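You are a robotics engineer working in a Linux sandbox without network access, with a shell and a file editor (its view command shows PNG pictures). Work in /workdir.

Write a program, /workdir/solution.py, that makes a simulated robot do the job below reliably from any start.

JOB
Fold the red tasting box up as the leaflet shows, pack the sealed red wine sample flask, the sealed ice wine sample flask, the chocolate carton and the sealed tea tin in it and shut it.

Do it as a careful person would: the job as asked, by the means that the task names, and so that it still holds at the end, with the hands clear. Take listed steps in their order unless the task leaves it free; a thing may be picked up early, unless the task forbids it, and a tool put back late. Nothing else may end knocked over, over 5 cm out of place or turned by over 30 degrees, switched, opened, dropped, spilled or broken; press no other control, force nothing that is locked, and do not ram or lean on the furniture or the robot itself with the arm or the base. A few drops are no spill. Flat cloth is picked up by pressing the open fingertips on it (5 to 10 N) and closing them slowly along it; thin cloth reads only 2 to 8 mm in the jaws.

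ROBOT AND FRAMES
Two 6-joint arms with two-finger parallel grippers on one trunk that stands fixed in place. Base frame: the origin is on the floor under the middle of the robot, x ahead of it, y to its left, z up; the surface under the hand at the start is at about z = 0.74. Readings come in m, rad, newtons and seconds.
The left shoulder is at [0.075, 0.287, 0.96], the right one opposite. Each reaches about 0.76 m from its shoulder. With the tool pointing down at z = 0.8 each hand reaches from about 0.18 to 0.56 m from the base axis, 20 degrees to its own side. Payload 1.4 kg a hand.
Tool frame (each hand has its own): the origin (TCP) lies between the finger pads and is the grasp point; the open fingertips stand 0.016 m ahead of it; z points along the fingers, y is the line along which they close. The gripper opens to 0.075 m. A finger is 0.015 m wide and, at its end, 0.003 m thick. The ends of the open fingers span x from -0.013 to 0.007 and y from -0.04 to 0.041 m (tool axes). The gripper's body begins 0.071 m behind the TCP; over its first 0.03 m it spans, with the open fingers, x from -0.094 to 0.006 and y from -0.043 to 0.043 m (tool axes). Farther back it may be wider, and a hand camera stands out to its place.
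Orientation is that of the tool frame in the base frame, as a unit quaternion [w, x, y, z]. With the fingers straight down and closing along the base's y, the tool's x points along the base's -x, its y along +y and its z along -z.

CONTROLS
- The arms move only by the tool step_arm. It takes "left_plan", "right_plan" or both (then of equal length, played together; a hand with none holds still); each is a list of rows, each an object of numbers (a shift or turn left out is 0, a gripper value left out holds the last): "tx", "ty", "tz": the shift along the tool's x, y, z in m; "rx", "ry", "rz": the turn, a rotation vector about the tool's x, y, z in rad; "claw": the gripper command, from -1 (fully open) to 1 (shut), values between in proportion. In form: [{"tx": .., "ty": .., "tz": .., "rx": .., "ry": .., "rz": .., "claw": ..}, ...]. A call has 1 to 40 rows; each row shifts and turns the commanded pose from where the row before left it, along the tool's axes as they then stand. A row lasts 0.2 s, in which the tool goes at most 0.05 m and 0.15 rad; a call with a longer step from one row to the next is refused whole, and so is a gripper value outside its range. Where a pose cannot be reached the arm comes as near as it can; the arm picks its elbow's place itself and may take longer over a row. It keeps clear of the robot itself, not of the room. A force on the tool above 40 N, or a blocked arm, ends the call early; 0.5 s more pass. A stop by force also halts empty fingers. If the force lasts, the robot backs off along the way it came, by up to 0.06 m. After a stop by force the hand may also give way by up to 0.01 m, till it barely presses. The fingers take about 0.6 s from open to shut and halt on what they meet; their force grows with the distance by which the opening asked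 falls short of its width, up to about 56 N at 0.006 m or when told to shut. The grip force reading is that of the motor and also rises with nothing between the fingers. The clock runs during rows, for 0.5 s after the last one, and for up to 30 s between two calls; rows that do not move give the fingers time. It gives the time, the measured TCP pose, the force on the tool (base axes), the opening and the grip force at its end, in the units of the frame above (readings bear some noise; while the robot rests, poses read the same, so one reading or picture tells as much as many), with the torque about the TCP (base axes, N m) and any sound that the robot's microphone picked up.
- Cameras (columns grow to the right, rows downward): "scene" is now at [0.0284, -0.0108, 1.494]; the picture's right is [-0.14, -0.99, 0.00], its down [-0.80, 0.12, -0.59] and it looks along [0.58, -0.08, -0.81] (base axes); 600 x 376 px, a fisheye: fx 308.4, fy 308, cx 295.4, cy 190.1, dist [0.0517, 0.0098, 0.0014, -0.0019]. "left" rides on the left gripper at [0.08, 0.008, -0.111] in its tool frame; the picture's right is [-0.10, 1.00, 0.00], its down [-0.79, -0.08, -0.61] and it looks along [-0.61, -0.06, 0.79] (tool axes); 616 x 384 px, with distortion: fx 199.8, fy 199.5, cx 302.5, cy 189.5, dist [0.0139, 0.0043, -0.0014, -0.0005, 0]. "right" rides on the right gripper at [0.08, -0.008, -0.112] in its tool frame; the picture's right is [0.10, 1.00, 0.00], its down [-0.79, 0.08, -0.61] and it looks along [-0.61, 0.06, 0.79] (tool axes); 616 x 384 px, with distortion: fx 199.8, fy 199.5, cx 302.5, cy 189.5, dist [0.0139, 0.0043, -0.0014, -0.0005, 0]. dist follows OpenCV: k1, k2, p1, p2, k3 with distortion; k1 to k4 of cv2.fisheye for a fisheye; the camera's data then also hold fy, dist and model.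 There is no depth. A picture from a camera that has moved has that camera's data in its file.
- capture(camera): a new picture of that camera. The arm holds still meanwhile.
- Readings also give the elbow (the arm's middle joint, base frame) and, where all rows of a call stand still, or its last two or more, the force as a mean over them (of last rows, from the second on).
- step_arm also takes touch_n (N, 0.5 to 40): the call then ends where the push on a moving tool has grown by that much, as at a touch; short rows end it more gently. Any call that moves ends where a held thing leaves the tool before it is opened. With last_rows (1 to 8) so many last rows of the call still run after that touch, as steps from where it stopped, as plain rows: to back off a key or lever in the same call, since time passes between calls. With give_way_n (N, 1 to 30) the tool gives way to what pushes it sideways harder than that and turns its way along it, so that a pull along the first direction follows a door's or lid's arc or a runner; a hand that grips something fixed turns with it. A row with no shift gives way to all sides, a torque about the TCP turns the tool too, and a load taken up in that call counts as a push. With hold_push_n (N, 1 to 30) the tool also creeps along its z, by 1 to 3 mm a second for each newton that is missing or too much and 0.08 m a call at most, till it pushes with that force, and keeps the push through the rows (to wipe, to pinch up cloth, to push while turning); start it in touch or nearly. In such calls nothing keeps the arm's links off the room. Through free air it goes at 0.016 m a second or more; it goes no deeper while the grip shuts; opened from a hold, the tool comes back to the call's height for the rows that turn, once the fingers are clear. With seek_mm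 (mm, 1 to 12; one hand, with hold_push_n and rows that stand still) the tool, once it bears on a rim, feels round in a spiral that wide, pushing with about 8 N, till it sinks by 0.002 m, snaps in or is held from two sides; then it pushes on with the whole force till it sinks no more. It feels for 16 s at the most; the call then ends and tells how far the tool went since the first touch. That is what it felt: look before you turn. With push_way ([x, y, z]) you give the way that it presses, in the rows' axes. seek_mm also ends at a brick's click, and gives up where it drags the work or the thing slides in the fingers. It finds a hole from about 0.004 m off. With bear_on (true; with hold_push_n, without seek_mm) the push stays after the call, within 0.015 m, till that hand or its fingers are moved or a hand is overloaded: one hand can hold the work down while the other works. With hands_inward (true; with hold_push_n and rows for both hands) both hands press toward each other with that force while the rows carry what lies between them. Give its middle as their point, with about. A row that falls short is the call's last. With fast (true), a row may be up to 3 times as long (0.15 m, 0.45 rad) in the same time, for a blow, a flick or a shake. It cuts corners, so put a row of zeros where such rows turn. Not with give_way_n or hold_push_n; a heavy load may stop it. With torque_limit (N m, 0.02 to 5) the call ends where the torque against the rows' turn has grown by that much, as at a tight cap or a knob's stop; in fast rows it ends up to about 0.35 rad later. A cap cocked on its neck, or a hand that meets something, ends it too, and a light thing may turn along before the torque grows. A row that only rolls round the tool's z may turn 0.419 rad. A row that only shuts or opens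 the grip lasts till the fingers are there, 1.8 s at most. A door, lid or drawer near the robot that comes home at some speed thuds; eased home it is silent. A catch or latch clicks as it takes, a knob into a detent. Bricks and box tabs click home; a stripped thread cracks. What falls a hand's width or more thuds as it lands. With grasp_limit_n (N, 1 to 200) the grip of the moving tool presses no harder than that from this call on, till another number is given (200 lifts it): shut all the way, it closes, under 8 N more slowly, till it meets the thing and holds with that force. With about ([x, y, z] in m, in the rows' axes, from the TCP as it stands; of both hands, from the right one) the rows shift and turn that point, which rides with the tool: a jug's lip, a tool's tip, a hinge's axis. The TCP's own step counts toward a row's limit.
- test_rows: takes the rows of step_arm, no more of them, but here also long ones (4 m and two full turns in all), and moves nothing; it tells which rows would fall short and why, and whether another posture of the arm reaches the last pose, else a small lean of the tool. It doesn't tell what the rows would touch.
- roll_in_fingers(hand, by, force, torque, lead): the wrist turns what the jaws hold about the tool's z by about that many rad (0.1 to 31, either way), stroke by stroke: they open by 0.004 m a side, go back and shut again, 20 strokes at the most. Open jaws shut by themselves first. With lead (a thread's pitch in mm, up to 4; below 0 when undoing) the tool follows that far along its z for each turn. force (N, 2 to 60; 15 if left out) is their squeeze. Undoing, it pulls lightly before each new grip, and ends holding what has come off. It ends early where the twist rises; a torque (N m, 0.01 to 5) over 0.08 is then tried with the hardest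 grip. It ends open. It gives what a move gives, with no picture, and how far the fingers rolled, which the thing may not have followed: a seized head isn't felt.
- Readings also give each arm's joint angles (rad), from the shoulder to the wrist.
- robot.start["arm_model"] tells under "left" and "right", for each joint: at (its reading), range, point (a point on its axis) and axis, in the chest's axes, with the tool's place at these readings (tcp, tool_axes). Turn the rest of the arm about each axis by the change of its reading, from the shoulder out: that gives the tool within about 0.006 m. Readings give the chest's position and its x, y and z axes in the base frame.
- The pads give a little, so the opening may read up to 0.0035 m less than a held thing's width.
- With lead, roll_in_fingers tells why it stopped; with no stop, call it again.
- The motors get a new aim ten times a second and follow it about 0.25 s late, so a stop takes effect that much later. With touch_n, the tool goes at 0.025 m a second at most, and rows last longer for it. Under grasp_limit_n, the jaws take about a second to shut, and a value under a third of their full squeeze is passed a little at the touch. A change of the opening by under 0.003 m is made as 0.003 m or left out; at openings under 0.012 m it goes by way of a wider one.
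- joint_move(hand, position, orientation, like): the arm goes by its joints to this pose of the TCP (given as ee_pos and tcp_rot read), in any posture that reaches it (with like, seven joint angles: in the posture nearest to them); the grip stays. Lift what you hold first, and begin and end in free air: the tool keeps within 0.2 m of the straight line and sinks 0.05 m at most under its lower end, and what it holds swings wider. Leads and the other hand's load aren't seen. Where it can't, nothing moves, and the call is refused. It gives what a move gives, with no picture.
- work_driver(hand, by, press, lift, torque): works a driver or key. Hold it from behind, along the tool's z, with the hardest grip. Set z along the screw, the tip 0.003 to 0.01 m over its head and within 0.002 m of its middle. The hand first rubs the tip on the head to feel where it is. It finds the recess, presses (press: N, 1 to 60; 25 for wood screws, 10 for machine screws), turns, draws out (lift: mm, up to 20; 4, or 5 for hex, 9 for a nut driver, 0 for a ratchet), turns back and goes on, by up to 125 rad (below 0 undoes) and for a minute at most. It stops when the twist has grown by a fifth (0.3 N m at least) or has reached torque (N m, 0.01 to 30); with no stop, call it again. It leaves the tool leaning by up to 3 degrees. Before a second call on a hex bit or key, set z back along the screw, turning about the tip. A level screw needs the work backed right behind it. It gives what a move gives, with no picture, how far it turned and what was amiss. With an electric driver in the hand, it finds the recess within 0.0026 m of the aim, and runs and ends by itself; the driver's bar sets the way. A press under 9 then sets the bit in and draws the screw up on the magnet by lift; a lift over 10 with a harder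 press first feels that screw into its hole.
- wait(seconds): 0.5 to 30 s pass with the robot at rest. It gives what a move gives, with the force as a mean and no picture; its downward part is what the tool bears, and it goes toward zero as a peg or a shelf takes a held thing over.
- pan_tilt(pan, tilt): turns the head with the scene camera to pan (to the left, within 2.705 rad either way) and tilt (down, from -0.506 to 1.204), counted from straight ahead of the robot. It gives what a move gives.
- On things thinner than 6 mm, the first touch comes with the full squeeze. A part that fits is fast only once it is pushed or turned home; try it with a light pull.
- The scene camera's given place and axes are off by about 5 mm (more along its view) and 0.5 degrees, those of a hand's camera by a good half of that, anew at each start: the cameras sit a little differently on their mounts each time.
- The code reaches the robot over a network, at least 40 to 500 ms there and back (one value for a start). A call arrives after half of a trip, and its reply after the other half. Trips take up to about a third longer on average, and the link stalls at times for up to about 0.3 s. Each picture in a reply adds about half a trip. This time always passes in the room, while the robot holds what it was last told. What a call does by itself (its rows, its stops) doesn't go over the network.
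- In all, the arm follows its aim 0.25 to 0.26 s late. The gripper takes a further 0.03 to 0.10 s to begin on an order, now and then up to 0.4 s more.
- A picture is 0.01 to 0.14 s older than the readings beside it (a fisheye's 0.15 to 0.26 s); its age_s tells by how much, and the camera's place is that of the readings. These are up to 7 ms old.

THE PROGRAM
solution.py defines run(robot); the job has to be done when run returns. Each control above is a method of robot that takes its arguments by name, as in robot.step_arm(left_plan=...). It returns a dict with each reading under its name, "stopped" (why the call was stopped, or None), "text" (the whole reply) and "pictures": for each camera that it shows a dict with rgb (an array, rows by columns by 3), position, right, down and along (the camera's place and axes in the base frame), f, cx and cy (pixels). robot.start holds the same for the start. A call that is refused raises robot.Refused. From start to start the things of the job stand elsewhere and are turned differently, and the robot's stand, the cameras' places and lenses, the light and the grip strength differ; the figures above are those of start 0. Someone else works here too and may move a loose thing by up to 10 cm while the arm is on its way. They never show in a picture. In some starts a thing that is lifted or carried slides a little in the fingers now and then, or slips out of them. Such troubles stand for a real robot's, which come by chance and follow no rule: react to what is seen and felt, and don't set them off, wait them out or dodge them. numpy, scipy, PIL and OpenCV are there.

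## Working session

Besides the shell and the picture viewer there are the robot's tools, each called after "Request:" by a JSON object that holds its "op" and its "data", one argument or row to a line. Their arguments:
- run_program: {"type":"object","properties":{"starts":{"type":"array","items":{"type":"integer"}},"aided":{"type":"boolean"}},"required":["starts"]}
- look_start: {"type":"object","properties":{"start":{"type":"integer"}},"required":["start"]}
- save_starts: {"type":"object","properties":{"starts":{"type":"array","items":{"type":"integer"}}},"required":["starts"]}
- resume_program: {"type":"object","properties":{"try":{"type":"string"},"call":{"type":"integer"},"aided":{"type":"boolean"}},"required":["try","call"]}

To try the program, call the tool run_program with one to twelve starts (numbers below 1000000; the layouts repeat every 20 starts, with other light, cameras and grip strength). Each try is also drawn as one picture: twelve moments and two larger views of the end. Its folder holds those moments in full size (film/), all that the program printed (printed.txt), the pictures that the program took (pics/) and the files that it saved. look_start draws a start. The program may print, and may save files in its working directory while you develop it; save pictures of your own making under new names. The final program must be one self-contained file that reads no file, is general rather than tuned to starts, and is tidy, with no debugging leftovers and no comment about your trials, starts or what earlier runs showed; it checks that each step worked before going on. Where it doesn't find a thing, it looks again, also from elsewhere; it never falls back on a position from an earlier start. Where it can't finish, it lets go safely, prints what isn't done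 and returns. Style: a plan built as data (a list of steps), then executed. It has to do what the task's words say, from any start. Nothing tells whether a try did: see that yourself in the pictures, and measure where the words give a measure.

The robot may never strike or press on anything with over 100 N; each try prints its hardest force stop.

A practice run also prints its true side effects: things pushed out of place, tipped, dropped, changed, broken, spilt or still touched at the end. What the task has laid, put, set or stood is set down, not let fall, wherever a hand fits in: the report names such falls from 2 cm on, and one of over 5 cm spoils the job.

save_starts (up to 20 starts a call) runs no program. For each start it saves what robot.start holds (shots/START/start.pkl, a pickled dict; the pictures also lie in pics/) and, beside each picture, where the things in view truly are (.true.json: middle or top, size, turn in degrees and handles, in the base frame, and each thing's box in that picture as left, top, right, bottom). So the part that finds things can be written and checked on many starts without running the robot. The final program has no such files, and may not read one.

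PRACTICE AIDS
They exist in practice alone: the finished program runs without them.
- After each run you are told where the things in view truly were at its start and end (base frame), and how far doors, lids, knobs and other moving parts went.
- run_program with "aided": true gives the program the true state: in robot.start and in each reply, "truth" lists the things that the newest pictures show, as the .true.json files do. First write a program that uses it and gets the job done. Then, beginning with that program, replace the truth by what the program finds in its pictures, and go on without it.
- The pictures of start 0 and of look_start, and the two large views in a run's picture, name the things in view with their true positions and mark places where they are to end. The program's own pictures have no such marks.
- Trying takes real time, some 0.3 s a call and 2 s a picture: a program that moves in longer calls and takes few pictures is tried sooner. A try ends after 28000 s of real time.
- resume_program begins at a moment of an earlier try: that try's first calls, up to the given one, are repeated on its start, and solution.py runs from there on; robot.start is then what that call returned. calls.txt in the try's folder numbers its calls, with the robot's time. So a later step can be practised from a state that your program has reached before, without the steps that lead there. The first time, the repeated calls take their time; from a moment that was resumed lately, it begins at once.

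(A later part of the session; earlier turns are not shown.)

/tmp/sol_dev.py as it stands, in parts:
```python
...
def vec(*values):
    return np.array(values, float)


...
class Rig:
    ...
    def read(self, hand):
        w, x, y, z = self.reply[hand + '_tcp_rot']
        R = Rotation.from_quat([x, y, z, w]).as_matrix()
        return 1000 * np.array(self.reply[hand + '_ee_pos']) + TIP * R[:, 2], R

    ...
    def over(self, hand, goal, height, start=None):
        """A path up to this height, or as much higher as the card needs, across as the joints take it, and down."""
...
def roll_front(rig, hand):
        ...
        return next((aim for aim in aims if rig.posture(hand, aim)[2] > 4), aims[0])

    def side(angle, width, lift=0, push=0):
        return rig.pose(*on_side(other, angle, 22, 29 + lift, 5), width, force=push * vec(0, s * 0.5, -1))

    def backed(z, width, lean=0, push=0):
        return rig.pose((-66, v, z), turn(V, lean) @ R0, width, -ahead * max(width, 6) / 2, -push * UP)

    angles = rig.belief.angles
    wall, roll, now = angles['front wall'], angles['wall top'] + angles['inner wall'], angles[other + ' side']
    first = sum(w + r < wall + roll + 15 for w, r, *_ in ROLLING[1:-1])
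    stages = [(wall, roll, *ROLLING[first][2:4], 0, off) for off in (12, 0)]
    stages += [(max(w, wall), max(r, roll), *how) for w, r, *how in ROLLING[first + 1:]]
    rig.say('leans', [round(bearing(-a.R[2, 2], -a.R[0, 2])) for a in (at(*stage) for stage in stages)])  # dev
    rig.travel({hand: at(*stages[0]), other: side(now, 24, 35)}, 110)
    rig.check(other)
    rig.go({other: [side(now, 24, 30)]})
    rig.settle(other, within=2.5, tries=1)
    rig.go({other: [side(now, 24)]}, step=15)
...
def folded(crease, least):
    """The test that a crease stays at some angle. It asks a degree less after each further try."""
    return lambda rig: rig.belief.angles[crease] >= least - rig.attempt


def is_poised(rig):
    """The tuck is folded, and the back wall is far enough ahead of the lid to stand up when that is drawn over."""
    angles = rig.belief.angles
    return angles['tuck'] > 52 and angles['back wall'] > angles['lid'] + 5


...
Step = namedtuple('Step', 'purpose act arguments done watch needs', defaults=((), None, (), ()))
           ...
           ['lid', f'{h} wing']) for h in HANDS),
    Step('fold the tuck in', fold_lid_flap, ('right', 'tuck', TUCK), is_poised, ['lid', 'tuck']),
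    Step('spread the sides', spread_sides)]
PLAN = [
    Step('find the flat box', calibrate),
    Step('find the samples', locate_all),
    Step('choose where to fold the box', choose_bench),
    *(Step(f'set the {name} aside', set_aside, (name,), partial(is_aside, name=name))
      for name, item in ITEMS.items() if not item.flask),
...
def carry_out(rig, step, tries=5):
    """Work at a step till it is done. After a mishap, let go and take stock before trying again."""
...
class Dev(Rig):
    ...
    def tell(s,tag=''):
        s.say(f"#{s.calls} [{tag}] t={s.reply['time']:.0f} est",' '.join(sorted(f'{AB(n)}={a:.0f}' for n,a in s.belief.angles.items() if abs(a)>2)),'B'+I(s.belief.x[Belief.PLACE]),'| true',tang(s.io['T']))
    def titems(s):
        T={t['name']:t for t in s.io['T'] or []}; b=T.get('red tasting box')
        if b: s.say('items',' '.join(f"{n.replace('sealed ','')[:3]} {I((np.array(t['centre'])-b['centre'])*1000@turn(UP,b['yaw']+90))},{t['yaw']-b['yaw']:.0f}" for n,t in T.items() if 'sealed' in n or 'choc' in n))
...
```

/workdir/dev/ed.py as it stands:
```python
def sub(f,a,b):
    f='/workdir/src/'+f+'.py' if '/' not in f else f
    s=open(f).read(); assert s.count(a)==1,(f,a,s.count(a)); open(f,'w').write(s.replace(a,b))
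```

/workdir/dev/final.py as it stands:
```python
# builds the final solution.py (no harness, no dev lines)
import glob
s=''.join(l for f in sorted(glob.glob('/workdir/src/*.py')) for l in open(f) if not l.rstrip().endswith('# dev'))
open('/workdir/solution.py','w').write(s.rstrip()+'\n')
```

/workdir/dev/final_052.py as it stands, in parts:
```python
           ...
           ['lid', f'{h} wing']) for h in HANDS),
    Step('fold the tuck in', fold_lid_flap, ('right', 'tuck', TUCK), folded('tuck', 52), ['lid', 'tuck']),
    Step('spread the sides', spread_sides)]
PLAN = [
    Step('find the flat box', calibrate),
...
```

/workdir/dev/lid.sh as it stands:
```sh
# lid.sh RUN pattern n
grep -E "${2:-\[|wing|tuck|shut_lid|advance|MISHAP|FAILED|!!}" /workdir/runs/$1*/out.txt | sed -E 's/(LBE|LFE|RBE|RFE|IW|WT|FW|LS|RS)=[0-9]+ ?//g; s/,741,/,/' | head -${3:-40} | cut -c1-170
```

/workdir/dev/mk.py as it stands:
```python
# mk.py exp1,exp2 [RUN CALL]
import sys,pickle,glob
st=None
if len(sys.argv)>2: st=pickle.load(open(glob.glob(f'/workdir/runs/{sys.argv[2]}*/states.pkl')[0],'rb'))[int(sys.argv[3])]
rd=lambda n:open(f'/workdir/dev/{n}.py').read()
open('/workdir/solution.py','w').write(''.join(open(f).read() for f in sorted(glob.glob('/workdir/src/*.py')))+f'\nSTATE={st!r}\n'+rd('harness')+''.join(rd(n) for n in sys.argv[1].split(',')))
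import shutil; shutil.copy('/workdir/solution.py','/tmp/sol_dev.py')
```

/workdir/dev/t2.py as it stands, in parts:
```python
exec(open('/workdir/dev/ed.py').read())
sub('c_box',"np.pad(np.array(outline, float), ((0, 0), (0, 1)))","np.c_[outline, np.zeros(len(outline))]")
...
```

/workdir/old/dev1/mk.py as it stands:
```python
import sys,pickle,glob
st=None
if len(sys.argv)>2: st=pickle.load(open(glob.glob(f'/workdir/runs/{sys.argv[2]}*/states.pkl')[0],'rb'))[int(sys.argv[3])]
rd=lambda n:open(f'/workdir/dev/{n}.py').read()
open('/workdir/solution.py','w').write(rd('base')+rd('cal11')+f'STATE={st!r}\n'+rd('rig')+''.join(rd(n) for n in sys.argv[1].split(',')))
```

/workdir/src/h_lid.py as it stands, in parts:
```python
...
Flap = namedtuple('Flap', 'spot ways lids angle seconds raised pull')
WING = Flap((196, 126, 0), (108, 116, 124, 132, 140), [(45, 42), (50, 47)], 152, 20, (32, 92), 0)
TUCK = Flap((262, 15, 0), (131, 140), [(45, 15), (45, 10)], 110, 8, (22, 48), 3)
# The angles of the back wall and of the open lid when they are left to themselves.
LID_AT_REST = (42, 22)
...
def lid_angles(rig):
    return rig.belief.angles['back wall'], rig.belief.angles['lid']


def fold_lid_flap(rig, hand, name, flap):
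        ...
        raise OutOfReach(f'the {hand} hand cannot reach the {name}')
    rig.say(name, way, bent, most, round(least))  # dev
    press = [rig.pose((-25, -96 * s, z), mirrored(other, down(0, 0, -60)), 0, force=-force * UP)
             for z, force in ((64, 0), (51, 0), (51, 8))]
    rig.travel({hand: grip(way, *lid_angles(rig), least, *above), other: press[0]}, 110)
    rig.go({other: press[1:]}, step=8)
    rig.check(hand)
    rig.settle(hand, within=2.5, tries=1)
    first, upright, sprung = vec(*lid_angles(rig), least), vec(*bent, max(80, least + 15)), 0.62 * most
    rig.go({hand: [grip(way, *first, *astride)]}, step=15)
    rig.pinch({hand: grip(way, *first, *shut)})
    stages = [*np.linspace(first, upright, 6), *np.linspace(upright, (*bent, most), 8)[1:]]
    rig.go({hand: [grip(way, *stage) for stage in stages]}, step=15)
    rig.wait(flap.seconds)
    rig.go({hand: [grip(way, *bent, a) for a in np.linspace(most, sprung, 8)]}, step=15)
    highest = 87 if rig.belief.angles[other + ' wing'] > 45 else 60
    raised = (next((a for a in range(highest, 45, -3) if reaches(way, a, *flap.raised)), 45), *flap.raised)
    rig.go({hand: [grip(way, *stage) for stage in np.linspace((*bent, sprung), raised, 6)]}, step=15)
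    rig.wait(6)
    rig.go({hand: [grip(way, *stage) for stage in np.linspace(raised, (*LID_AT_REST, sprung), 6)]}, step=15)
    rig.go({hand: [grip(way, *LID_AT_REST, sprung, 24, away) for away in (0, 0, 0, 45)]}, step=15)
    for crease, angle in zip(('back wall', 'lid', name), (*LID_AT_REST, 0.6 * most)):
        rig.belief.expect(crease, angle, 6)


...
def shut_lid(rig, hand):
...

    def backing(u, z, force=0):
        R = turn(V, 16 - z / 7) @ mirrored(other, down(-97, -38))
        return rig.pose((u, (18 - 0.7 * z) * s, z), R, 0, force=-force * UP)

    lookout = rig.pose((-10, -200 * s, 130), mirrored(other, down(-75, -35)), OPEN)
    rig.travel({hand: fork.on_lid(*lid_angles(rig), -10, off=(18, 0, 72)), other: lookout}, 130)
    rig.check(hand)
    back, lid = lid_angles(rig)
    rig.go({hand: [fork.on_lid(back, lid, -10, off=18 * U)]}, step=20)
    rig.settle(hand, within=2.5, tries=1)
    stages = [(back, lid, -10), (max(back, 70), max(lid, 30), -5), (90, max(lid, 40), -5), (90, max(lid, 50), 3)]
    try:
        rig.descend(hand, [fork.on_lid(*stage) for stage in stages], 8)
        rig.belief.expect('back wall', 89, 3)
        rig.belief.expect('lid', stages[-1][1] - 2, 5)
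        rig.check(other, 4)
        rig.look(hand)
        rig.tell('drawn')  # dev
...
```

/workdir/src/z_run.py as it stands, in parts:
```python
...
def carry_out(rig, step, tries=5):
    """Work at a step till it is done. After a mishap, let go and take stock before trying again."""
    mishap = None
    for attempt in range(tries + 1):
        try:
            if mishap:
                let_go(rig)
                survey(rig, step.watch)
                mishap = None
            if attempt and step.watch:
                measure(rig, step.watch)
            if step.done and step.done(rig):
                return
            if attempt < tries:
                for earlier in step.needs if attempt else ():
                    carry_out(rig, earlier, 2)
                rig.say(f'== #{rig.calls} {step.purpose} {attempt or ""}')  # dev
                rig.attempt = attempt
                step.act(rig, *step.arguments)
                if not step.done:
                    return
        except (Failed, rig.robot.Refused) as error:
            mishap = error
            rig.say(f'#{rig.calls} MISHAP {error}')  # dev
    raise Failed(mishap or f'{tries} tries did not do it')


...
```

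View /workdir/view/a.jpg

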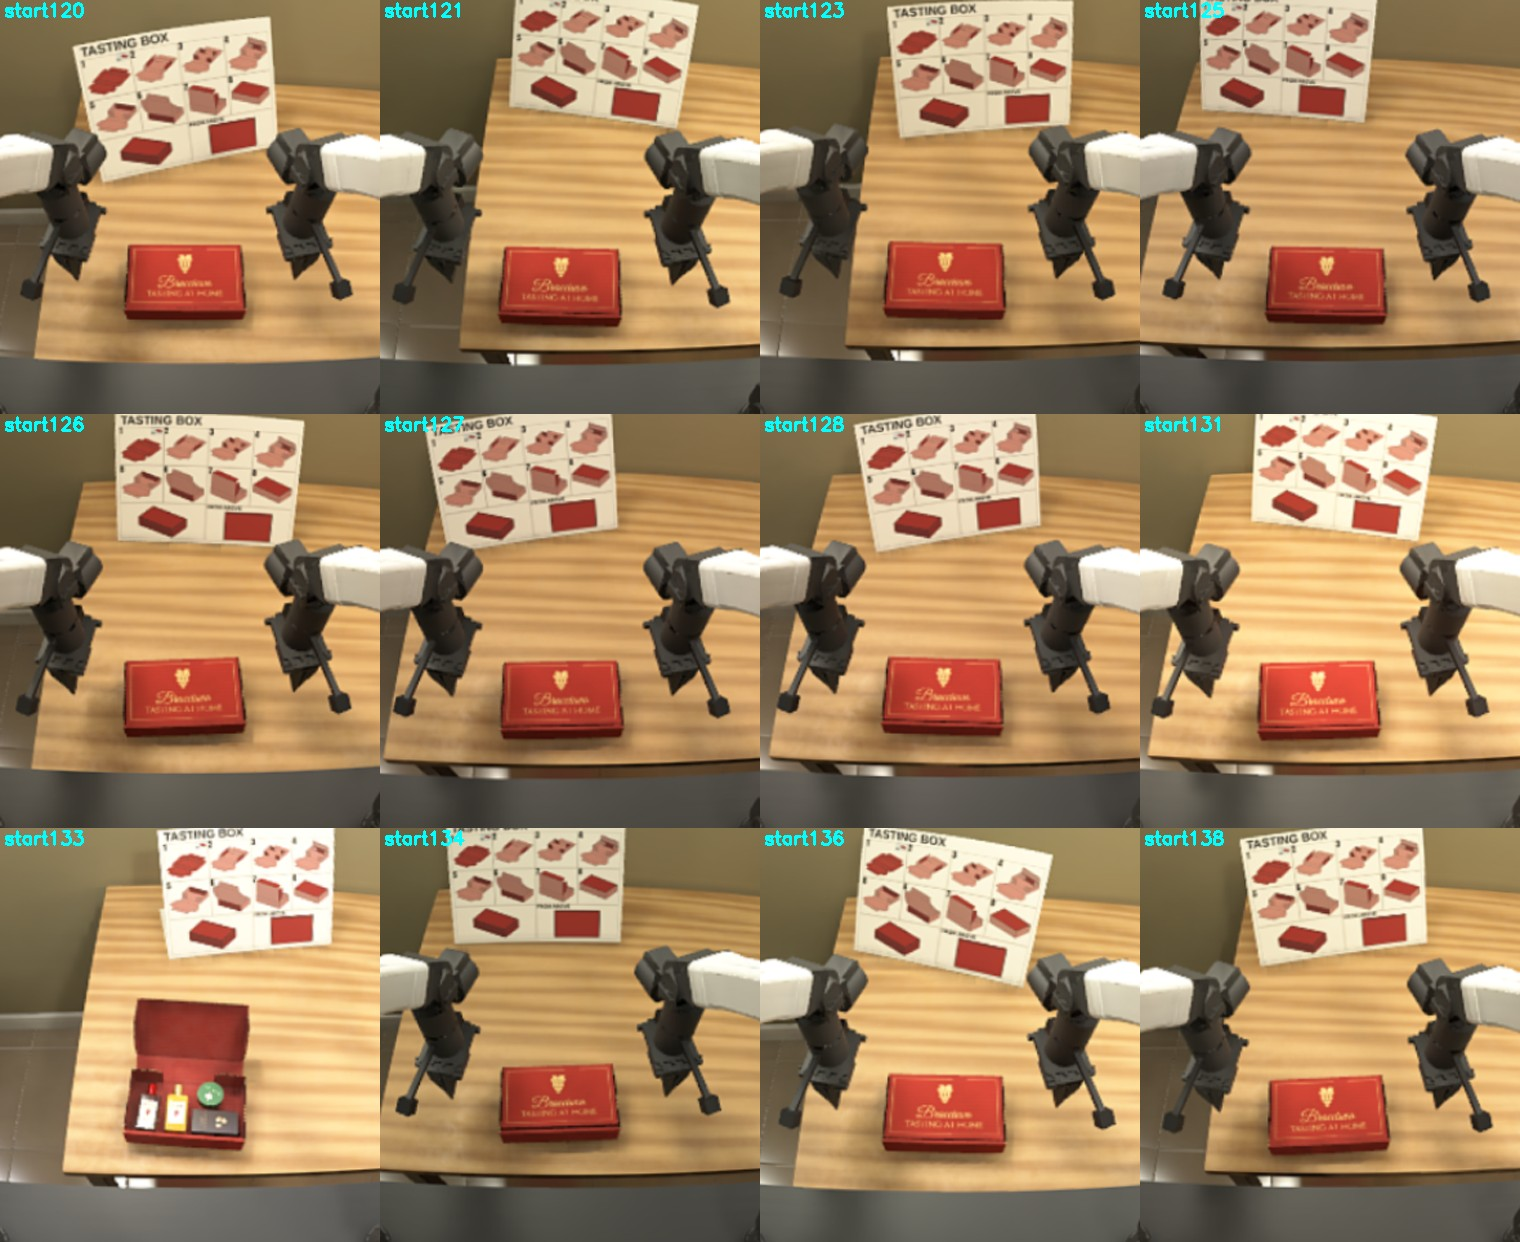

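```bash
cd /workdir; for s in 93 83; do echo == $s; awk '/fold the right wing/{p=1} p' runs/056_start$s/out.txt | sed -E 's/(FW|IW|LFE|RFE|WT)=[0-9]+ //g' | cut -c1-190; done
```

```text
== 93
== #332 fold the right wing in 
right wing 132 (45, 42) 148.0 30
#334 fold_lid_flap l -28,96,52 e -3,0,1 F 0,2,12 w0 | L=18 LBE=89 LS=92 LW=90 RBE=89 T=-8 B339,-6,741,-1,0
#337 fold_lid_flap r 152,-125,96 e 0,-2,-2 F 0,0,1 w46 | L=18 LBE=89 LS=92 LW=90 RBE=89 T=-8 B339,-6,741,-1,0
#338 pinch r 136,-123,100 e -2,0,-7 F 1,0,-1 w1 | L=15 LBE=88 LS=91 LW=90 RBE=89 RW=30 T=-7 B339,-7,741,-1,0
#339 fold_lid_flap r 89,-83,116 e -5,-2,-1 F -3,-2,0 w1 | L=32 LBE=88 LS=91 LW=90 RBE=89 RW=147 T=-8 B339,-7,741,-1,0
#341 fold_lid_flap r 80,-103,113 e -2,-2,-4 F -2,0,2 w1 | L=38 LBE=88 LS=91 LW=90 RBE=89 RS=90 RW=93 B339,-7,741,-1,0
#342 fold_lid_flap r 9,-101,109 e 0,0,-2 F 1,1,2 w1 | L=28 LBE=90 LS=91 LW=90 RBE=90 RS=90 RW=92 B339,-7,741,-1,0
#344 fold_lid_flap r 112,-103,113 e -5,-1,-4 F -2,-1,0 w1 | L=18 LBE=88 LS=91 RBE=90 RS=90 RW=92 T=-8 B339,-7,741,-1,0
#345 fold_lid_flap r 98,-102,151 e -2,-1,-7 F -1,0,0 w24 | L=18 LBE=88 LS=91 LW=90 RBE=90 RW=88 T=-8 B339,-7,741,-1,0
OFF inner wall 95 83
OFF wall top 89 96
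#349 [lid,right wing] t=768 est BW=44 L=18 LBE=89 LS=91 LW=87 RBE=91 RS=91 RW=85 B342,-4,0 | true BW=44 LBE=88 LS=90 LW=90 RBE=90 RS=90 RW=88 B339,-7,741,-1,0
== #349 fold the right wing in 1
right wing 140 (50, 47) 152.0 85
#351 fold_lid_flap l -27,97,52 e -2,1,1 F -1,2,11 w0 | L=18 LBE=88 LS=91 LW=90 RBE=90 RW=88 T=-8 B339,-7,741,-1,0
#354 fold_lid_flap r 120,-104,119 e 0,0,1 F -5,-2,0 w46 | L=18 LBE=88 LS=91 LW=90 RBE=90 RW=88 T=-8 B339,-7,741,-1,0
#355 pinch r 121,-104,118 e 1,0,1 F -1,-1,0 w1 | L=18 LBE=89 LS=91 LW=90 RBE=90 RW=84 T=-8 B339,-7,741,-1,0
#356 fold_lid_flap r 77,-83,122 e -1,-2,4 F -2,-4,3 w1 | L=46 LBE=89 LS=92 LW=90 RBE=90 RW=150 T=-17 B339,-7,742,-1,0
#358 fold_lid_flap r 67,-101,116 e 2,-1,0 F 0,0,0 w1 | L=51 LBE=89 LS=91 LW=90 RBE=90 RS=90 RW=95 T=-8 B339,-6,741,-1,0
#359 fold_lid_flap r 12,-101,114 e 4,1,4 F 1,1,3 w1 | L=38 LBE=89 LS=91 LW=90 RBE=90 RS=90 RW=92 T=-8 B339,-6,741,-1,0
#361 fold_lid_flap r 119,-101,118 e 2,-1,0 F 0,0,0 w1 | L=24 LBE=89 LS=91 LW=90 RBE=90 RW=94 T=-8 B339,-6,741,-1,0
#362 fold_lid_flap r 107,-101,154 e 1,-2,-6 F -4,-1,-2 w24 | L=24 LBE=89 LS=91 LW=90 RBE=90 RW=90 T=-8 B339,-6,741,-1,0
OFF inner wall 95 83
OFF wall top 89 96
#366 [lid,right wing] t=832 est BW=40 L=23 LBE=89 LS=91 LW=87 RBE=91 RS=91 RW=87 B342,-3,0 | true BW=40 LBE=88 LS=91 LW=90 RBE=90 RS=90 RW=90 B339,-5,741,-1,0
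== #366 fold the tuck in 
tuck 131 (45, 15) 110.0 20
#368 fold_lid_flap l -27,97,52 e -2,1,1 F 0,2,10 w0 | BW=40 L=24 LBE=88 LS=91 LW=90 RW=90 T=-8 B339,-5,741,-1,0
#370 fold_lid_flap r 163,-55,194 e 0,0,11 F -3,0,-1 w46 | BW=42 L=24 LBE=88 LS=91 LW=90 RW=90 T=-7 B339,-5,741,-1,0
#370 MISHAP the right hand cannot reach [167. -35. 172.]
#371 let_go l -37,84,62 e 0,-3,10 F 0,-1,2 w14 r 161,-56,196 e -2,-1,2 F -5,0,-1 w60 | BW=42 L=24 LBE=88 LS=90 LW=90 RW=90 T=-7 B339,-5,741,-1,0
#374 pinned l -41,87,84 e -4,0,-1 F 0,0,1 w14 r 162,-55,202 e -1,0,8 F -1,1,-1 w60 | BW=42 L=24 LBE=88 LS=90 LW=90 RW=90 T=-7 B339,-5,741,-1,0
OFF inner wall 98 83
OFF wall top 86 96
#376 [lid,tuck] t=856 est BW=41 L=24 LBE=89 LS=91 LW=87 RBE=91 RS=91 RW=87 B342,-2,0 | true LBE=88 LS=90 LW=90 RBE=90 RS=90 RW=90 B339,-5,741,-1,0
#380 REVISED T -2->12
OFF inner wall 98 83
OFF wall top 86 96
#380 [lid,tuck] t=861 est BW=40 L=26 LBE=89 LS=91 LW=87 RBE=91 RS=91 RW=87 T=-6 B341,-2,0 | true BW=42 LBE=88 LS=90 LW=90 RBE=90 RS=90 RW=90 B339,-5,741,-1,0
== #380 fold the tuck in 1
tuck 131 (45, 15) 110.0 19
#382 fold_lid_flap l -28,96,52 e -3,0,1 F -1,1,10 w0 | BW=42 L=24 LBE=88 LS=90 LW=90 RW=90 T=-7 B339,-5,741,-1,0
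#385 fold_lid_flap r 167,-16,164 e -1,-1,1 F 2,0,1 w46 | BW=42 L=24 LBE=88 LS=90 LW=90 RW=90 T=-7 B339,-5,741,-1,0
#386 pinch r 153,-17,162 e -2,-2,-7 F -6,-2,0 w1 | BW=32 L=36 LBE=88 LS=90 LW=90 RW=90 T=16 B339,-5,741,-1,0
#387 fold_lid_flap r 139,-17,143 e 0,-2,-3 F 0,0,1 w1 | BW=33 L=30 LBE=88 LS=90 LW=90 RW=90 T=105 B339,-5,741,-1,0
#389 fold_lid_flap r 147,-18,156 e -1,-3,-5 F -2,-2,0 w1 | BW=36 L=26 LBE=88 LS=91 LW=90 RW=90 T=66 B339,-5,741,-1,0
#390 fold_lid_flap r 7,-17,176 e 0,-2,-1 F 1,1,2 w1 | BW=78 L=33 LBE=89 LS=90 LW=90 RW=90 T=45 B339,-5,741,0,0
#392 fold_lid_flap r 139,-18,160 e -2,-3,-2 F -3,-2,0 w1 | BW=39 L=26 LBE=88 LS=91 LW=90 RW=90 T=68 B339,-5,741,-1,0
#393 fold_lid_flap r 120,-49,180 e -1,0,-4 F -2,0,-1 w24 | BW=39 L=25 LBE=88 LS=91 LW=90 RW=90 T=62 B339,-5,741,-1,0
OFF inner wall 100 83
OFF wall top 85 96
#397 [lid,tuck] t=918 est BW=37 L=27 LBE=89 LS=91 LW=87 RBE=91 RS=91 RW=88 T=62 B341,-1,0 | true LBE=88 LS=90 LW=90 RBE=90 RS=90 RW=90 B338,-4,741,0,0
== #397 spread the sides 
#400 spread_sides l -24,92,76 e -4,1,-4 F 0,1,-1 w0 r -24,-93,75 e -4,-2,-5 F 0,0,1 w0 | BW=39 LBE=88 LS=90 LW=90 RBE=90 RS=90 RW=90 B339,-4,741,0,0
== #400 shut the lid 
#403 shut_lid l 143,8,110 e -3,-2,1 F 2,-1,0 w75 | BW=38 L=25 LBE=88 LS=90 LW=90 RBE=90 RS=90 RW=90 T=66 B339,-4,741,0,0
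#405 descend l -39,10,115 e 4,0,-1 F -2,2,0 w75 r -18,-201,127 e -3,-1,-3 F 0,1,0 w75 | BW=90 L=50 LS=90 LW=90 RS=90 RW=90 T=62 B339,-4,741,0,0
#407 [drawn] t=946 est BW=91 L=49 LBE=89 LS=91 LW=87 RBE=91 RS=91 RW=88 T=62 B341,-2,0 | true BW=90 L=50 LS=90 LW=90 RS=90 RW=90 T=62 B339,-4,741,0,0
#408 shut_lid r 85,9,11 e 1,-2,1 F 2,0,1 w0 | BW=90 L=50 LBE=90 LW=90 RBE=90 RW=90 T=62 B339,-4,741,0,0
#410 shut_lid r 66,11,1 e 4,-5,-1 F -1,-1,10 w0 | BW=90 L=50 LBE=90 LS=90 LW=90 RBE=90 T=62 B336,-4,741,-1,0
#411 descend l -42,10,110 e -4,0,1 F -1,0,1 w50 r 66,11,2 e 4,-5,0 F 0,-1,9 w0 | BW=90 L=61 LBE=90 LS=90 LW=90 RBE=90 T=62 B336,-4,741,-1,0
#412 descend l -31,12,61 e -4,2,3 F -3,1,4 w54 r 66,11,2 e 4,-5,0 F 0,-2,9 w0 | BW=90 L=82 LBE=90 LS=90 LW=90 RBE=90 T=101 B336,-4,741,-1,0
#413 descend l -45,8,56 e 3,-2,1 F 0,0,2 w75 r 66,11,2 e 4,-5,0 F -1,-1,10 w0 | BW=90 L=92 LBE=90 LS=90 LW=89 RBE=90 T=88 B325,-6,741,1,0
#415 shut_lid r -12,-200,128 e -1,1,-2 F 1,0,-1 w75 | BW=90 L=93 LBE=90 LS=90 LW=89 RW=90 T=88 B325,-6,741,1,0
#416 shut_lid l -51,13,199 e -2,3,-6 F 0,0,-1 w75 | L=94 LS=90 LW=89 RBE=90 RS=90 RW=90 T=85 B325,-6,741,1,0
#420 REVISED T 90->56
OFF inner wall 101 83
OFF wall top 83 96
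#420 [lid,tuck,left wing,right wing] t=989 est BW=89 L=91 LBE=89 LS=91 LW=90 RBE=91 RS=91 RW=90 T=80 B328,-2,2 | true BW=88 L=94 LS=90 LW=89 RS=90 RW=90 T=85 WT=96
#420 [END] t=989 est BW=89 L=91 LBE=89 LS=91 LW=90 RBE=91 RS=91 RW=90 T=80 B328,-2,2 | true BW=88 L=94 LS=90 LW=89 RS=90 RW=90 T=85 WT=96
== 83
== #394 fold the right wing in 
right wing 132 (45, 42) 152.0 15
#396 fold_lid_flap l -25,96,52 e 0,0,1 F 0,0,8 w0 | BW=40 L=21 LBE=89 LS=92 LW=90 RBE=89 T=-7 B339,-7,741,0,0
#399 fold_lid_flap r 146,-127,98 e -1,-1,-4 F 4,0,0 w46 | L=21 LBE=89 LS=92 LW=90 RBE=89 T=-7 B339,-7,741,0,0
#400 pinch r 138,-126,102 e -1,-1,-4 F 1,0,-1 w1 | L=19 LBE=89 LS=91 LW=90 RBE=88 RW=15 T=-7 B339,-7,741,0,0
#401 fold_lid_flap r 91,-78,119 e -3,3,1 F 0,4,0 w1 | L=32 LBE=89 LS=91 LW=90 RBE=88 RW=151 T=-9 B339,-7,741,0,0
#403 fold_lid_flap r 79,-101,115 e -3,-1,-2 F 1,1,0 w1 | L=38 LBE=89 LS=91 LW=90 RBE=88 RS=90 RW=95 B339,-8,741,0,0
#404 fold_lid_flap r 14,-102,111 e -1,-1,-2 F 3,2,-1 w1 | L=29 LBE=90 LS=91 LW=90 RBE=89 RS=90 RW=92 B339,-8,741,0,0
#406 fold_lid_flap r 113,-100,115 e -4,0,-2 F -2,-1,-1 w1 | L=21 LBE=89 LS=92 LW=90 RBE=89 RW=94 T=-7 B339,-8,741,0,0
#407 fold_lid_flap r 98,-98,154 e -2,-1,-5 F 0,0,0 w24 | L=21 LBE=89 LS=92 LW=90 RBE=89 RW=90 T=-7 B339,-8,741,0,0
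OFF inner wall 98 89
#411 [lid,right wing] t=847 est BW=43 L=20 LBE=88 LS=91 LW=87 RBE=90 RS=90 RW=88 B341,-6,0 | true BW=43 LBE=88 LS=91 LW=90 RBE=89 RS=90 RW=90 B339,-7,741,0,0
== #411 fold the tuck in 
tuck 131 (45, 15) 110.0 20
#413 fold_lid_flap l -24,96,52 e 1,0,1 F 0,2,10 w0 | BW=43 L=21 LBE=89 LS=91 LW=90 RW=90 T=-7 B339,-7,741,0,0
#416 fold_lid_flap r 175,-14,165 e 2,1,3 F 6,0,1 w46 | L=21 LBE=89 LS=91 LW=90 RW=90 T=-7 B339,-7,741,0,0
#417 pinch r 164,-14,164 e 2,1,-4 F -2,0,-1 w1 | L=29 LBE=88 LS=91 LW=90 RW=90 T=18 B339,-7,741,0,0
#418 fold_lid_flap r 144,-14,142 e 5,1,-5 F 0,0,1 w1 | L=24 LBE=88 LS=91 LW=90 RW=90 T=109 B339,-7,741,0,0
#420 fold_lid_flap r 150,-14,158 e 3,1,-4 F -1,-1,0 w1 | L=22 LBE=89 LS=92 LW=90 RW=90 T=68 B339,-7,741,0,0
#421 fold_lid_flap r 13,-14,178 e 7,1,1 F 2,-2,3 w1 | L=32 LBE=89 LS=92 LW=90 RW=90 T=49 B339,-7,742,0,0
#423 fold_lid_flap r 143,-15,160 e 2,0,-2 F -2,-1,-1 w1 | L=22 LBE=89 LS=92 LW=90 RW=90 T=71 B339,-7,741,0,0
#424 fold_lid_flap r 125,-45,183 e 4,3,-1 F 1,1,0 w24 | L=21 LBE=88 LS=91 LW=90 RW=90 T=64 B339,-7,741,0,0
OFF wall top 84 90
OFF inner wall 100 89
#428 [lid,tuck] t=898 est BW=40 L=20 LBE=88 LS=91 LW=87 RBE=90 RS=90 RW=89 T=65 B340,-5,0 | true BW=40 LBE=88 LS=91 LW=90 RBE=89 RS=90 RW=90 B338,-6,741,0,0
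== #428 spread the sides 
#431 spread_sides l -22,90,77 e -2,-1,-3 F 0,0,-1 w0 r -20,-89,76 e 0,2,-4 F 1,1,-2 w0 | BW=40 LBE=88 LS=89 LW=90 RBE=89 RS=89 RW=90 B339,-6,741,0,0
== #431 shut the lid 
#434 shut_lid l 151,9,109 e 0,-1,2 F 1,0,0 w75 | BW=40 L=21 LBE=88 LS=89 LW=90 RBE=89 RS=89 RW=90 T=64 B339,-6,741,0,0
#436 descend l -37,10,116 e 6,0,0 F 0,2,0 w75 r -11,-199,130 e 3,0,0 F 1,0,0 w75 | BW=90 L=47 LS=89 LW=90 RW=90 T=64 B339,-6,741,0,0
#438 [drawn] t=924 est BW=92 L=46 LBE=88 LS=91 LW=87 RBE=90 RS=90 RW=89 T=65 B340,-6,0 | true BW=90 L=47 LBE=90 LS=89 LW=90 RW=90 T=64 B339,-6,741,0,0
#439 shut_lid r 87,11,9 e 3,0,-1 F -2,-1,-1 w0 | BW=90 L=47 LBE=90 LW=90 RBE=90 RW=90 T=64 B339,-6,741,0,0
#441 shut_lid r 65,15,2 e 3,-2,0 F 0,0,10 w0 | BW=90 L=47 LBE=90 LS=89 LW=90 RBE=90 T=64 B336,-6,741,-1,0
#442 descend l -42,9,110 e -4,-1,1 F -1,-2,1 w50 r 65,15,2 e 3,-1,0 F 0,0,9 w0 | BW=90 L=60 LBE=90 LS=89 LW=90 RBE=90 T=64 B336,-6,741,-1,0
#443 descend l -31,11,59 e -4,1,0 F -2,0,3 w54 r 65,15,2 e 3,-1,0 F 0,0,9 w0 | BW=90 L=83 LBE=90 LS=89 LW=90 RBE=90 T=108 B336,-6,741,-1,0
#444 descend l -47,7,56 e 2,-3,1 F 2,0,2 w75 r 65,15,2 e 3,-1,0 F 1,0,9 w0 | BW=90 L=91 LBE=90 LS=89 LW=90 RBE=90 T=90 B325,-6,741,0,0
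#446 shut_lid r -12,-198,130 e 1,2,0 F 2,1,-1 w75 | BW=90 L=92 LBE=90 LS=89 LW=90 RW=90 T=89 B325,-6,741,0,0
#447 shut_lid l -53,12,199 e -4,2,-6 F 2,-3,1 w74 | L=92 LS=89 LW=90 RBE=90 RS=89 RW=90 T=88 B325,-6,741,0,0
#451 REVISED T 90->60
OFF wall top 83 90
OFF inner wall 101 89
#451 [lid,tuck,left wing,right wing] t=966 est BW=91 L=89 LBE=88 LS=91 LW=89 RBE=90 RS=90 RW=91 T=83 B326,-4,0 | true BW=90 L=92 LS=89 LW=90 RS=89 RW=90 T=88 WT=90
#451 [END] t=966 est BW=91 L=89 LBE=88 LS=91 LW=89 RBE=90 RS=90 RW=91 T=83 B326,-4,0 | true BW=90 L=92 LS=89 LW=90 RS=89 RW=90 T=88 WT=90
```

```bash
cd /workdir && cat > /tmp/ed1.py <<'EOF'
exec(open('/workdir/dev/ed.py').read())
sub('h_lid',"""# The angles of the back wall and of the open lid when""","""FOLDED_WING = Flap(WING.spot, (124, 116), [(50, 25)], 94, 0.5, (14, 92), 0)
# The angles of the back wall and of the open lid when""")
sub('h_lid',"""    first, upright, sprung = vec(*lid_angles(rig), least), vec(*bent, max(80, least + 15)), 0.62 * most
""","""    first, upright, sprung = vec(*lid_angles(rig), least), vec(*bent, max(80, least + 15)), max(start, 0.62 * most)
""")
sub('h_lid',"(*LID_AT_REST, 0.6 * most)):","(*LID_AT_REST, sprung - 3)):")
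sub('z_run','''    """The tuck is folded, and the back wall is far enough ahead of the lid to stand up when that is drawn over."""
    angles = rig.belief.angles
    return angles['tuck'] > 52 and angles['back wall'] > angles['lid'] + 5
''','''    """The back wall is far enough ahead of the lid to stand up when that is drawn over."""
    back, lid = lid_angles(rig)
    return back - lid > 8 - 3 * rig.attempt
''')
sub('z_run','''    angles = rig.belief.angles
    return angles['back wall'] > 82 and angles['back wall'] + angles['lid'] > 176
''','''    back, lid = lid_angles(rig)
    return back > 82 and back + lid > 176
''')
sub('z_run',"""('right', 'tuck', TUCK), is_poised, ['lid', 'tuck']),
""","""('right', 'tuck', TUCK), folded('tuck', 52), ['lid', 'tuck']),
    Step('raise the back wall', fold_lid_flap, ('left', 'left wing', FOLDED_WING), is_poised, ['lid', 'tuck']),
""")
EOF
python3 /tmp/ed1.py; cat dev/dry.py; cat dev/dryall.sh; grep -n "attempt" src/*.py
```

```text
# kinematic dry run of solution.py: dry.py [start]
import os,sys; D='/tmp/dry/'+(sys.argv+['x'])[1]; os.makedirs(D,exist_ok=True); os.chdir(D)
_n,__name__=__name__,'<run_path>'; exec(compile(open('/tmp/sol_dev.py').read(),'solution.py','exec')); __name__=_n
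DRY=True
class Fake:
    class Refused(Exception): pass
    def __init__(s,n):
        s.lim=dict(left=200,right=200)
        s.start=pickle.load(open(f'/workdir/shots/{n}/start.pkl','rb')); s.r={k:v for k,v in s.start.items() if k not in('arm_model',)}
        g=Dev(s); s.a=g.arms; s.c=dict(g.command); s.r.update(g.reply); s.r.update(stopped=None,text='')
    def step_arm(s,**k):
        for h in HANDS:
            if h+'_plan' not in k: continue
            p,R=s.c[h]; p=p-TIP*R[:,2]; q=np.array(s.r[h+'_joint angles'])[JOINTS]; n=len(k[h+'_plan'])
            for w in k[h+'_plan']:
                t=np.array([w['tx'],w['ty'],w['tz']]); r=[w['rx'],w['ry'],w['rz']]; assert norm(t)<=0.05 and norm(r)<=0.15,(t,r)
                p=p+R@t*1000; R=R@matrix(r); q=s.a[h].solve(p+TIP*R[:,2],R,q)[0]
            s.c[h]=(p+TIP*R[:,2],R); s.r.update({h+'_ee_pos':p/1000,h+'_tcp_rot':np.roll(Rotation.from_matrix(R).as_quat(),1),h+'_joint angles':np.insert(q,2,0),h+'_gripper_width':max(0.001,(1-w['claw'])*0.0375)})
            s.lim[h]=k.get('grasp_limit_n',s.lim[h])
            if s.lim[h]==10: s.r[h+'_gripper_width']=max(0.045,s.r[h+'_gripper_width'])
        s.r['time']+=0.2*n+0.7; return dict(s.r)
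    def wait(s,seconds): s.r['time']+=seconds; return dict(s.r)
    def pan_tilt(s,**k): return dict(s.r)
    joint_move=pan_tilt
    def capture(s,camera): return dict(pictures=s.start['pictures'])
_go=Dev.go
def go(s,paths,*a,**k):
    _go(s,paths,*a,**k)
    for h in paths:
        q=s.belief.joints(h,*s.aim[h][:2],s.q(h))[0]; p,R=s.arms[h].pose(q)[:2]
        s.robot.r.update({h+'_ee_pos':(p-TIP*R[:,2])/1000,h+'_tcp_rot':np.roll(Rotation.from_matrix(R).as_quat(),1),h+'_joint angles':np.insert(q,2,0)})
    s.reply=dict(s.robot.r)
Dev.go=go
import json,glob
NM={'red wine flask':'sealed red wine sample flask','ice wine flask':'sealed ice wine sample flask','chocolate carton':'chocolate carton','tea tin':'sealed tea tin'}
WORLD={}
def fake_cal(g):
    T={}
    for f in glob.glob(f'/workdir/shots/{n}/pics/*.true.json'): T.update({t['name']:t for t in json.load(open(f))['things']})
    b=g.belief; t=T['red tasting box']; b.x[60:63]=1000*t['centre'][0],1000*t['centre'][1],(t['yaw']+270)%360-180
    try: b.table,b.leaflet=pickle.load(open('/workdir/dev/tables.pkl','rb'))[int(n)%20]
    except Exception: b.table,b.leaflet=bounds(vec(700,-300,0)+square(600,600).reshape(-1,3)),bounds(vec(1000,0,0)+square(250,250).reshape(-1,3))
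    for k,v in NM.items():
        y=T[v]['yaw']+90; WORLD[k]=vec(*(1000*np.array(T[v]['centre'])-11.5*ITEMS[k].flask*turn(UP,y)@U)[:2],y)
    if SEED:
        rg=np.random.default_rng(SEED*100+int(n)); E=pickle.load(open('/workdir/dev/errors.pkl','rb')); e,off=E[rg.integers(len(E))]
        b.x[:54]=1.15*e; b.x[60:62]+=off; g.bias={h:rg.normal(0,0.008,6) for h in HANDS}; g.aim={h:Aim(*g.tool(h),75,NO_PUSH) for h in HANDS}
        for k in WORLD: WORLD[k][:2]+=off
    park(g)
PLAN[0]=PLAN[0]._replace(act=fake_cal)
def sight(g,name,shot,near,span,yaws=0):
    if span==24: WORLD[name]=vec(*near[:2],yaws[0])
    g.spots[name]=WORLD.setdefault(name,g.spots.get(name)); return True
def find_item(*a): return None
Dev.learn=lambda s,*a,**k:True
_pt=close_front
def close_front(g,h): _pt(g,h); g.clicks=2
PLAN[:]=[p._replace(act=close_front) if p.act is _pt else p for p in PLAN]
if __name__=='__main__':
  for n in sys.argv[1:] or [11]:
    SEED,n=divmod(int(n),20); f=Fake(n); t0=f.r['time']; run(f)
    print(n+20*SEED,' ; '.join(l.strip() for l in open('out.txt') if any(k in l for k in ('MISHAP','File')))[:130],'sim s',round(f.r['time']-t0))
export OMP_NUM_THREADS=1 OPENBLAS_NUM_THREADS=1
(echo ${@:-$(seq 0 19)}) | tr ' ' '\n' | xargs -P2 -n1 python3 /workdir/dev/dry.py | sed -E 's/File "solution.py", line [0-9]+, in (run|main|carry_out)( \/ )?//g' | sort -n | cut -c1-330
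src/e_rig.py:39:        self.spots, self.evidence, self.load, self.course, self.clicks, self.attempt = {}, {}, {}, [], 0, 0
src/g_fold.py:117:    if rig.attempt:
src/g_fold.py:254:    rig.pinch({h: grip(h, way, 0) for h in HANDS}, grasp_limit_n=min(squeeze + 8 * rig.attempt, 200))
src/g_fold.py:360:    return is_rolled(rig) and (rig.clicks >= 2 or rig.attempt >= 2)
src/i_pack.py:95:    if rig.tool(hand)[0][2] - place.tip[2] > height - GRIP_HEIGHT + (7.5 if rig.attempt > 1 else 4.5):
src/i_pack.py:138:    return np.maximum(low - outline, outline - high).max() < (8 if rig.attempt > 1 else 0)
src/z_run.py:5:    return lambda rig: rig.belief.angles[crease] >= least - rig.attempt
src/z_run.py:11:    return back - lid > 8 - 3 * rig.attempt
src/z_run.py:71:    for attempt in range(tries + 1):
src/z_run.py:77:            if attempt and step.watch:
src/z_run.py:81:            if attempt < tries:
src/z_run.py:82:                for earlier in step.needs if attempt else ():
src/z_run.py:84:                rig.say(f'== #{rig.calls} {step.purpose} {attempt or ""}')  # dev
src/z_run.py:85:                rig.attempt = attempt
```

```bash
cd /workdir && cat > /tmp/ed2.py <<'EOF'
exec(open('/workdir/dev/ed.py').read())
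sub('z_run',"    mishap = None\n    for attempt","    mishap, rig.attempt = None, 0\n    for attempt")
EOF
python3 /tmp/ed2.py
cat > dev/e13.py <<'EOF'
def main(g):
    for i in range(getattr(g,'step',0),len(PLAN)):
        g.step=i; p=PLAN[i]
        if p.purpose=='raise the back wall':
            c=g.calls; p=p._replace(done=lambda r: r.calls>c and is_poised(r))
        carry_out(g,p,TRIES)
        if p.act in (pack,shut_lid): g.titems()
    g.tell('END')
TRIES=4
EOF
python3 dev/mk.py e13 && time sh dev/dryall.sh 13 33 53 74 95 41; for s in 13 33 53 74 95 41; do awk '/raise the back wall/{p=1} /spread the/{p=0} p' /tmp/dry/$s/out.txt | cut -c1-150; done; python3 dev/final.py
```

```text
13  sim s 714
33  sim s 715
41  sim s 718
53  sim s 714
74  sim s 742
95  sim s 693
== #319 raise the back wall 
left wing 124 (50, 25) 94.0 91
#320 go l 99,101,147 e 0,0,0 F 0,1,0 w46 r -25,-96,64 e 0,0,0 F 0,0,0 w1 | 
#321 go r -29,-108,23 e -4,-12,-28 F 0,0,0 w1 | 
#323 go l 117,101,117 e 0,0,0 F 0,1,0 w46 | 
#324 go l 117,101,117 e 0,0,0 F 0,1,0 w1 | 
#325 go l 96,100,123 e 0,0,0 F 0,1,0 w1 | 
#327 go l 96,101,123 e 0,0,0 F 0,1,0 w1 | 
#328 go l 29,101,126 e 0,0,0 F 0,1,0 w1 | 
#330 go l 117,101,117 e 0,0,0 F 0,1,0 w1 | 
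#331 go l 94,101,156 e 0,0,0 F 0,1,0 w24 | 
#332 go l -30,185,100 e 0,0,0 F 0,1,0 w1 r -30,-185,100 e 0,0,0 F 0,0,0 w1 | 
#335 [lid,tuck] t=655 est BW=42 FW=90 IW=90 L=22 LBE=87 LFE=90 LS=90 LW=88 RBE=87 RFE=90 RS=90 RW=91 T=65 WT=90 B340,0,0 | true 
== #319 raise the back wall 
left wing 124 (50, 25) 94.0 91
#320 go l 103,99,153 e 4,-1,6 F 0,1,0 w46 r -25,-95,65 e 0,1,1 F 0,0,0 w1 | 
#321 go r -29,-106,25 e -4,-10,-26 F 0,0,0 w1 | 
#323 go l 121,100,123 e 4,-2,6 F 0,1,0 w46 | 
#324 go l 121,100,123 e 4,-2,6 F 0,1,0 w1 | 
#325 go l 100,98,129 e 4,-2,6 F 0,1,0 w1 | 
#327 go l 100,100,129 e 4,-2,6 F 0,1,0 w1 | 
#328 go l 32,98,131 e 3,-3,6 F 0,1,0 w1 | 
#330 go l 121,100,123 e 4,-2,6 F 0,1,0 w1 | 
#331 go l 98,99,162 e 4,-1,6 F 0,1,0 w24 | 
#332 go l -25,184,103 e 5,-1,3 F 0,1,0 w1 r -29,-182,99 e 1,3,-1 F 0,0,0 w1 | 
#335 [lid,tuck] t=657 est BW=42 FW=90 IW=90 L=22 LBE=87 LFE=90 LS=90 LW=88 RBE=88 RFE=90 RS=90 RW=91 T=65 WT=90 B340,0,0 | true 
== #319 raise the back wall 
left wing 124 (50, 25) 94.0 91
#320 go l 98,102,147 e -1,1,-1 F 0,1,0 w46 r -24,-91,66 e 1,5,2 F 0,0,0 w1 | 
#321 go r -28,-103,26 e -3,-7,-25 F 0,0,0 w1 | 
#323 go l 116,103,116 e -1,1,-1 F 0,1,0 w46 | 
#324 go l 116,103,116 e -1,1,-1 F 0,1,0 w1 | 
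#325 go l 95,101,122 e -1,1,-1 F 0,1,0 w1 | 
#327 go l 95,103,122 e -1,1,-1 F 0,1,0 w1 | 
#328 go l 29,102,124 e 0,1,-2 F 0,1,0 w1 | 
#330 go l 116,103,116 e -1,1,-1 F 0,1,0 w1 | 
#331 go l 93,102,155 e -1,1,-1 F 0,1,0 w24 | 
#332 go l -31,185,100 e -1,0,0 F 0,1,0 w1 r -28,-178,101 e 2,7,1 F 0,0,0 w1 | 
#335 [lid,tuck] t=656 est BW=42 FW=90 IW=90 L=22 LBE=87 LFE=90 LS=90 LW=88 RBE=87 RFE=90 RS=90 RW=91 T=65 WT=90 B340,0,0 | true 
== #346 raise the back wall 
left wing 124 (50, 25) 94.0 91
#347 go l 98,104,145 e -1,3,-3 F 0,0,0 w46 r -23,-95,65 e 2,1,1 F 0,0,0 w1 | 
#348 go r -26,-107,24 e -1,-11,-27 F 0,0,0 w1 | 
#350 go l 115,105,115 e -1,4,-3 F 0,0,0 w46 | 
#351 go l 115,105,115 e -1,4,-2 F 0,0,0 w1 | 
#352 go l 95,104,121 e -1,4,-3 F 0,0,0 w1 | 
#354 go l 94,105,121 e -1,4,-3 F 0,0,0 w1 | 
#355 go l 28,105,123 e -1,4,-2 F 0,0,0 w1 | 
#357 go l 115,105,115 e -1,4,-2 F 0,0,0 w1 | 
#358 go l 93,104,154 e -1,3,-3 F 0,0,0 w24 | 
#359 go l -32,188,99 e -2,3,-1 F 0,0,0 w1 r -27,-182,100 e 3,3,0 F 0,0,0 w1 | 
#362 [lid,tuck] t=684 est BW=42 FW=90 IW=90 L=22 LBE=87 LFE=90 LS=90 LW=88 RBE=87 RFE=90 RS=90 RW=91 T=65 WT=90 B345,0,0 | true 
== #325 raise the back wall 
left wing 124 (50, 25) 94.0 86
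#326 go l 96,100,149 e -4,-5,2 F 0,-1,0 w46 r -22,-95,67 e 3,1,3 F 0,0,0 w1 | 
#327 go r -24,-107,26 e 1,-11,-25 F 0,0,0 w1 | 
#329 go l 113,98,119 e -3,-6,2 F 0,-1,0 w46 | 
#330 go l 113,98,119 e -3,-6,2 F 0,-1,0 w1 | 
#331 go l 92,95,125 e -4,-5,1 F 0,-1,0 w1 | 
#333 go l 92,98,125 e -4,-5,2 F 0,-1,0 w1 | 
#334 go l 26,97,127 e -4,-4,1 F 0,-1,0 w1 | 
#336 go l 113,98,119 e -3,-6,2 F 0,-1,0 w1 | 
#337 go l 91,101,158 e -4,-5,2 F 0,-1,0 w24 | 
#338 go l -32,181,101 e -2,-4,1 F 0,-1,0 w1 r -28,-184,104 e 2,1,4 F 0,0,0 w1 | 
#341 [lid,tuck] t=635 est BW=42 FW=90 IW=90 L=22 LBE=86 LFE=90 LS=90 LW=83 RBE=87 RFE=90 RS=90 RW=91 T=65 WT=90 B345,0,0 | true 
== #319 raise the back wall 
left wing 124 (50, 25) 94.0 91
#320 go l 100,103,155 e 1,2,8 F 0,0,0 w46 r -28,-97,61 e -3,-1,-3 F 0,0,0 w1 | 
#321 go r -33,-109,21 e -8,-13,-30 F 0,0,0 w1 | 
#323 go l 118,104,125 e 1,2,8 F 0,0,0 w46 | 
#324 go l 118,104,125 e 1,2,8 F 0,0,0 w1 | 
#325 go l 97,102,131 e 1,2,7 F 0,0,0 w1 | 
#327 go l 97,103,130 e 2,2,7 F 0,0,0 w1 | 
#328 go l 31,102,131 e 2,1,5 F 0,0,0 w1 | 
#330 go l 118,104,125 e 1,2,8 F 0,0,0 w1 | 
#331 go l 95,103,164 e 1,2,8 F 0,0,0 w24 | 
#332 go l -29,186,106 e 1,1,6 F 0,0,0 w1 r -33,-188,98 e -3,-3,-2 F 0,0,0 w1 | 
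#335 [lid,tuck] t=660 est BW=42 FW=90 IW=90 L=22 LBE=87 LFE=90 LS=90 LW=88 RBE=87 RFE=90 RS=90 RW=91 T=65 WT=90 B340,0,0 | true 
real	3m0.542s
user	5m48.114s
sys	0m0.483s
```

```bash
cd /workdir; python3 dev/mk.py e13
```

```text
(no output)
```

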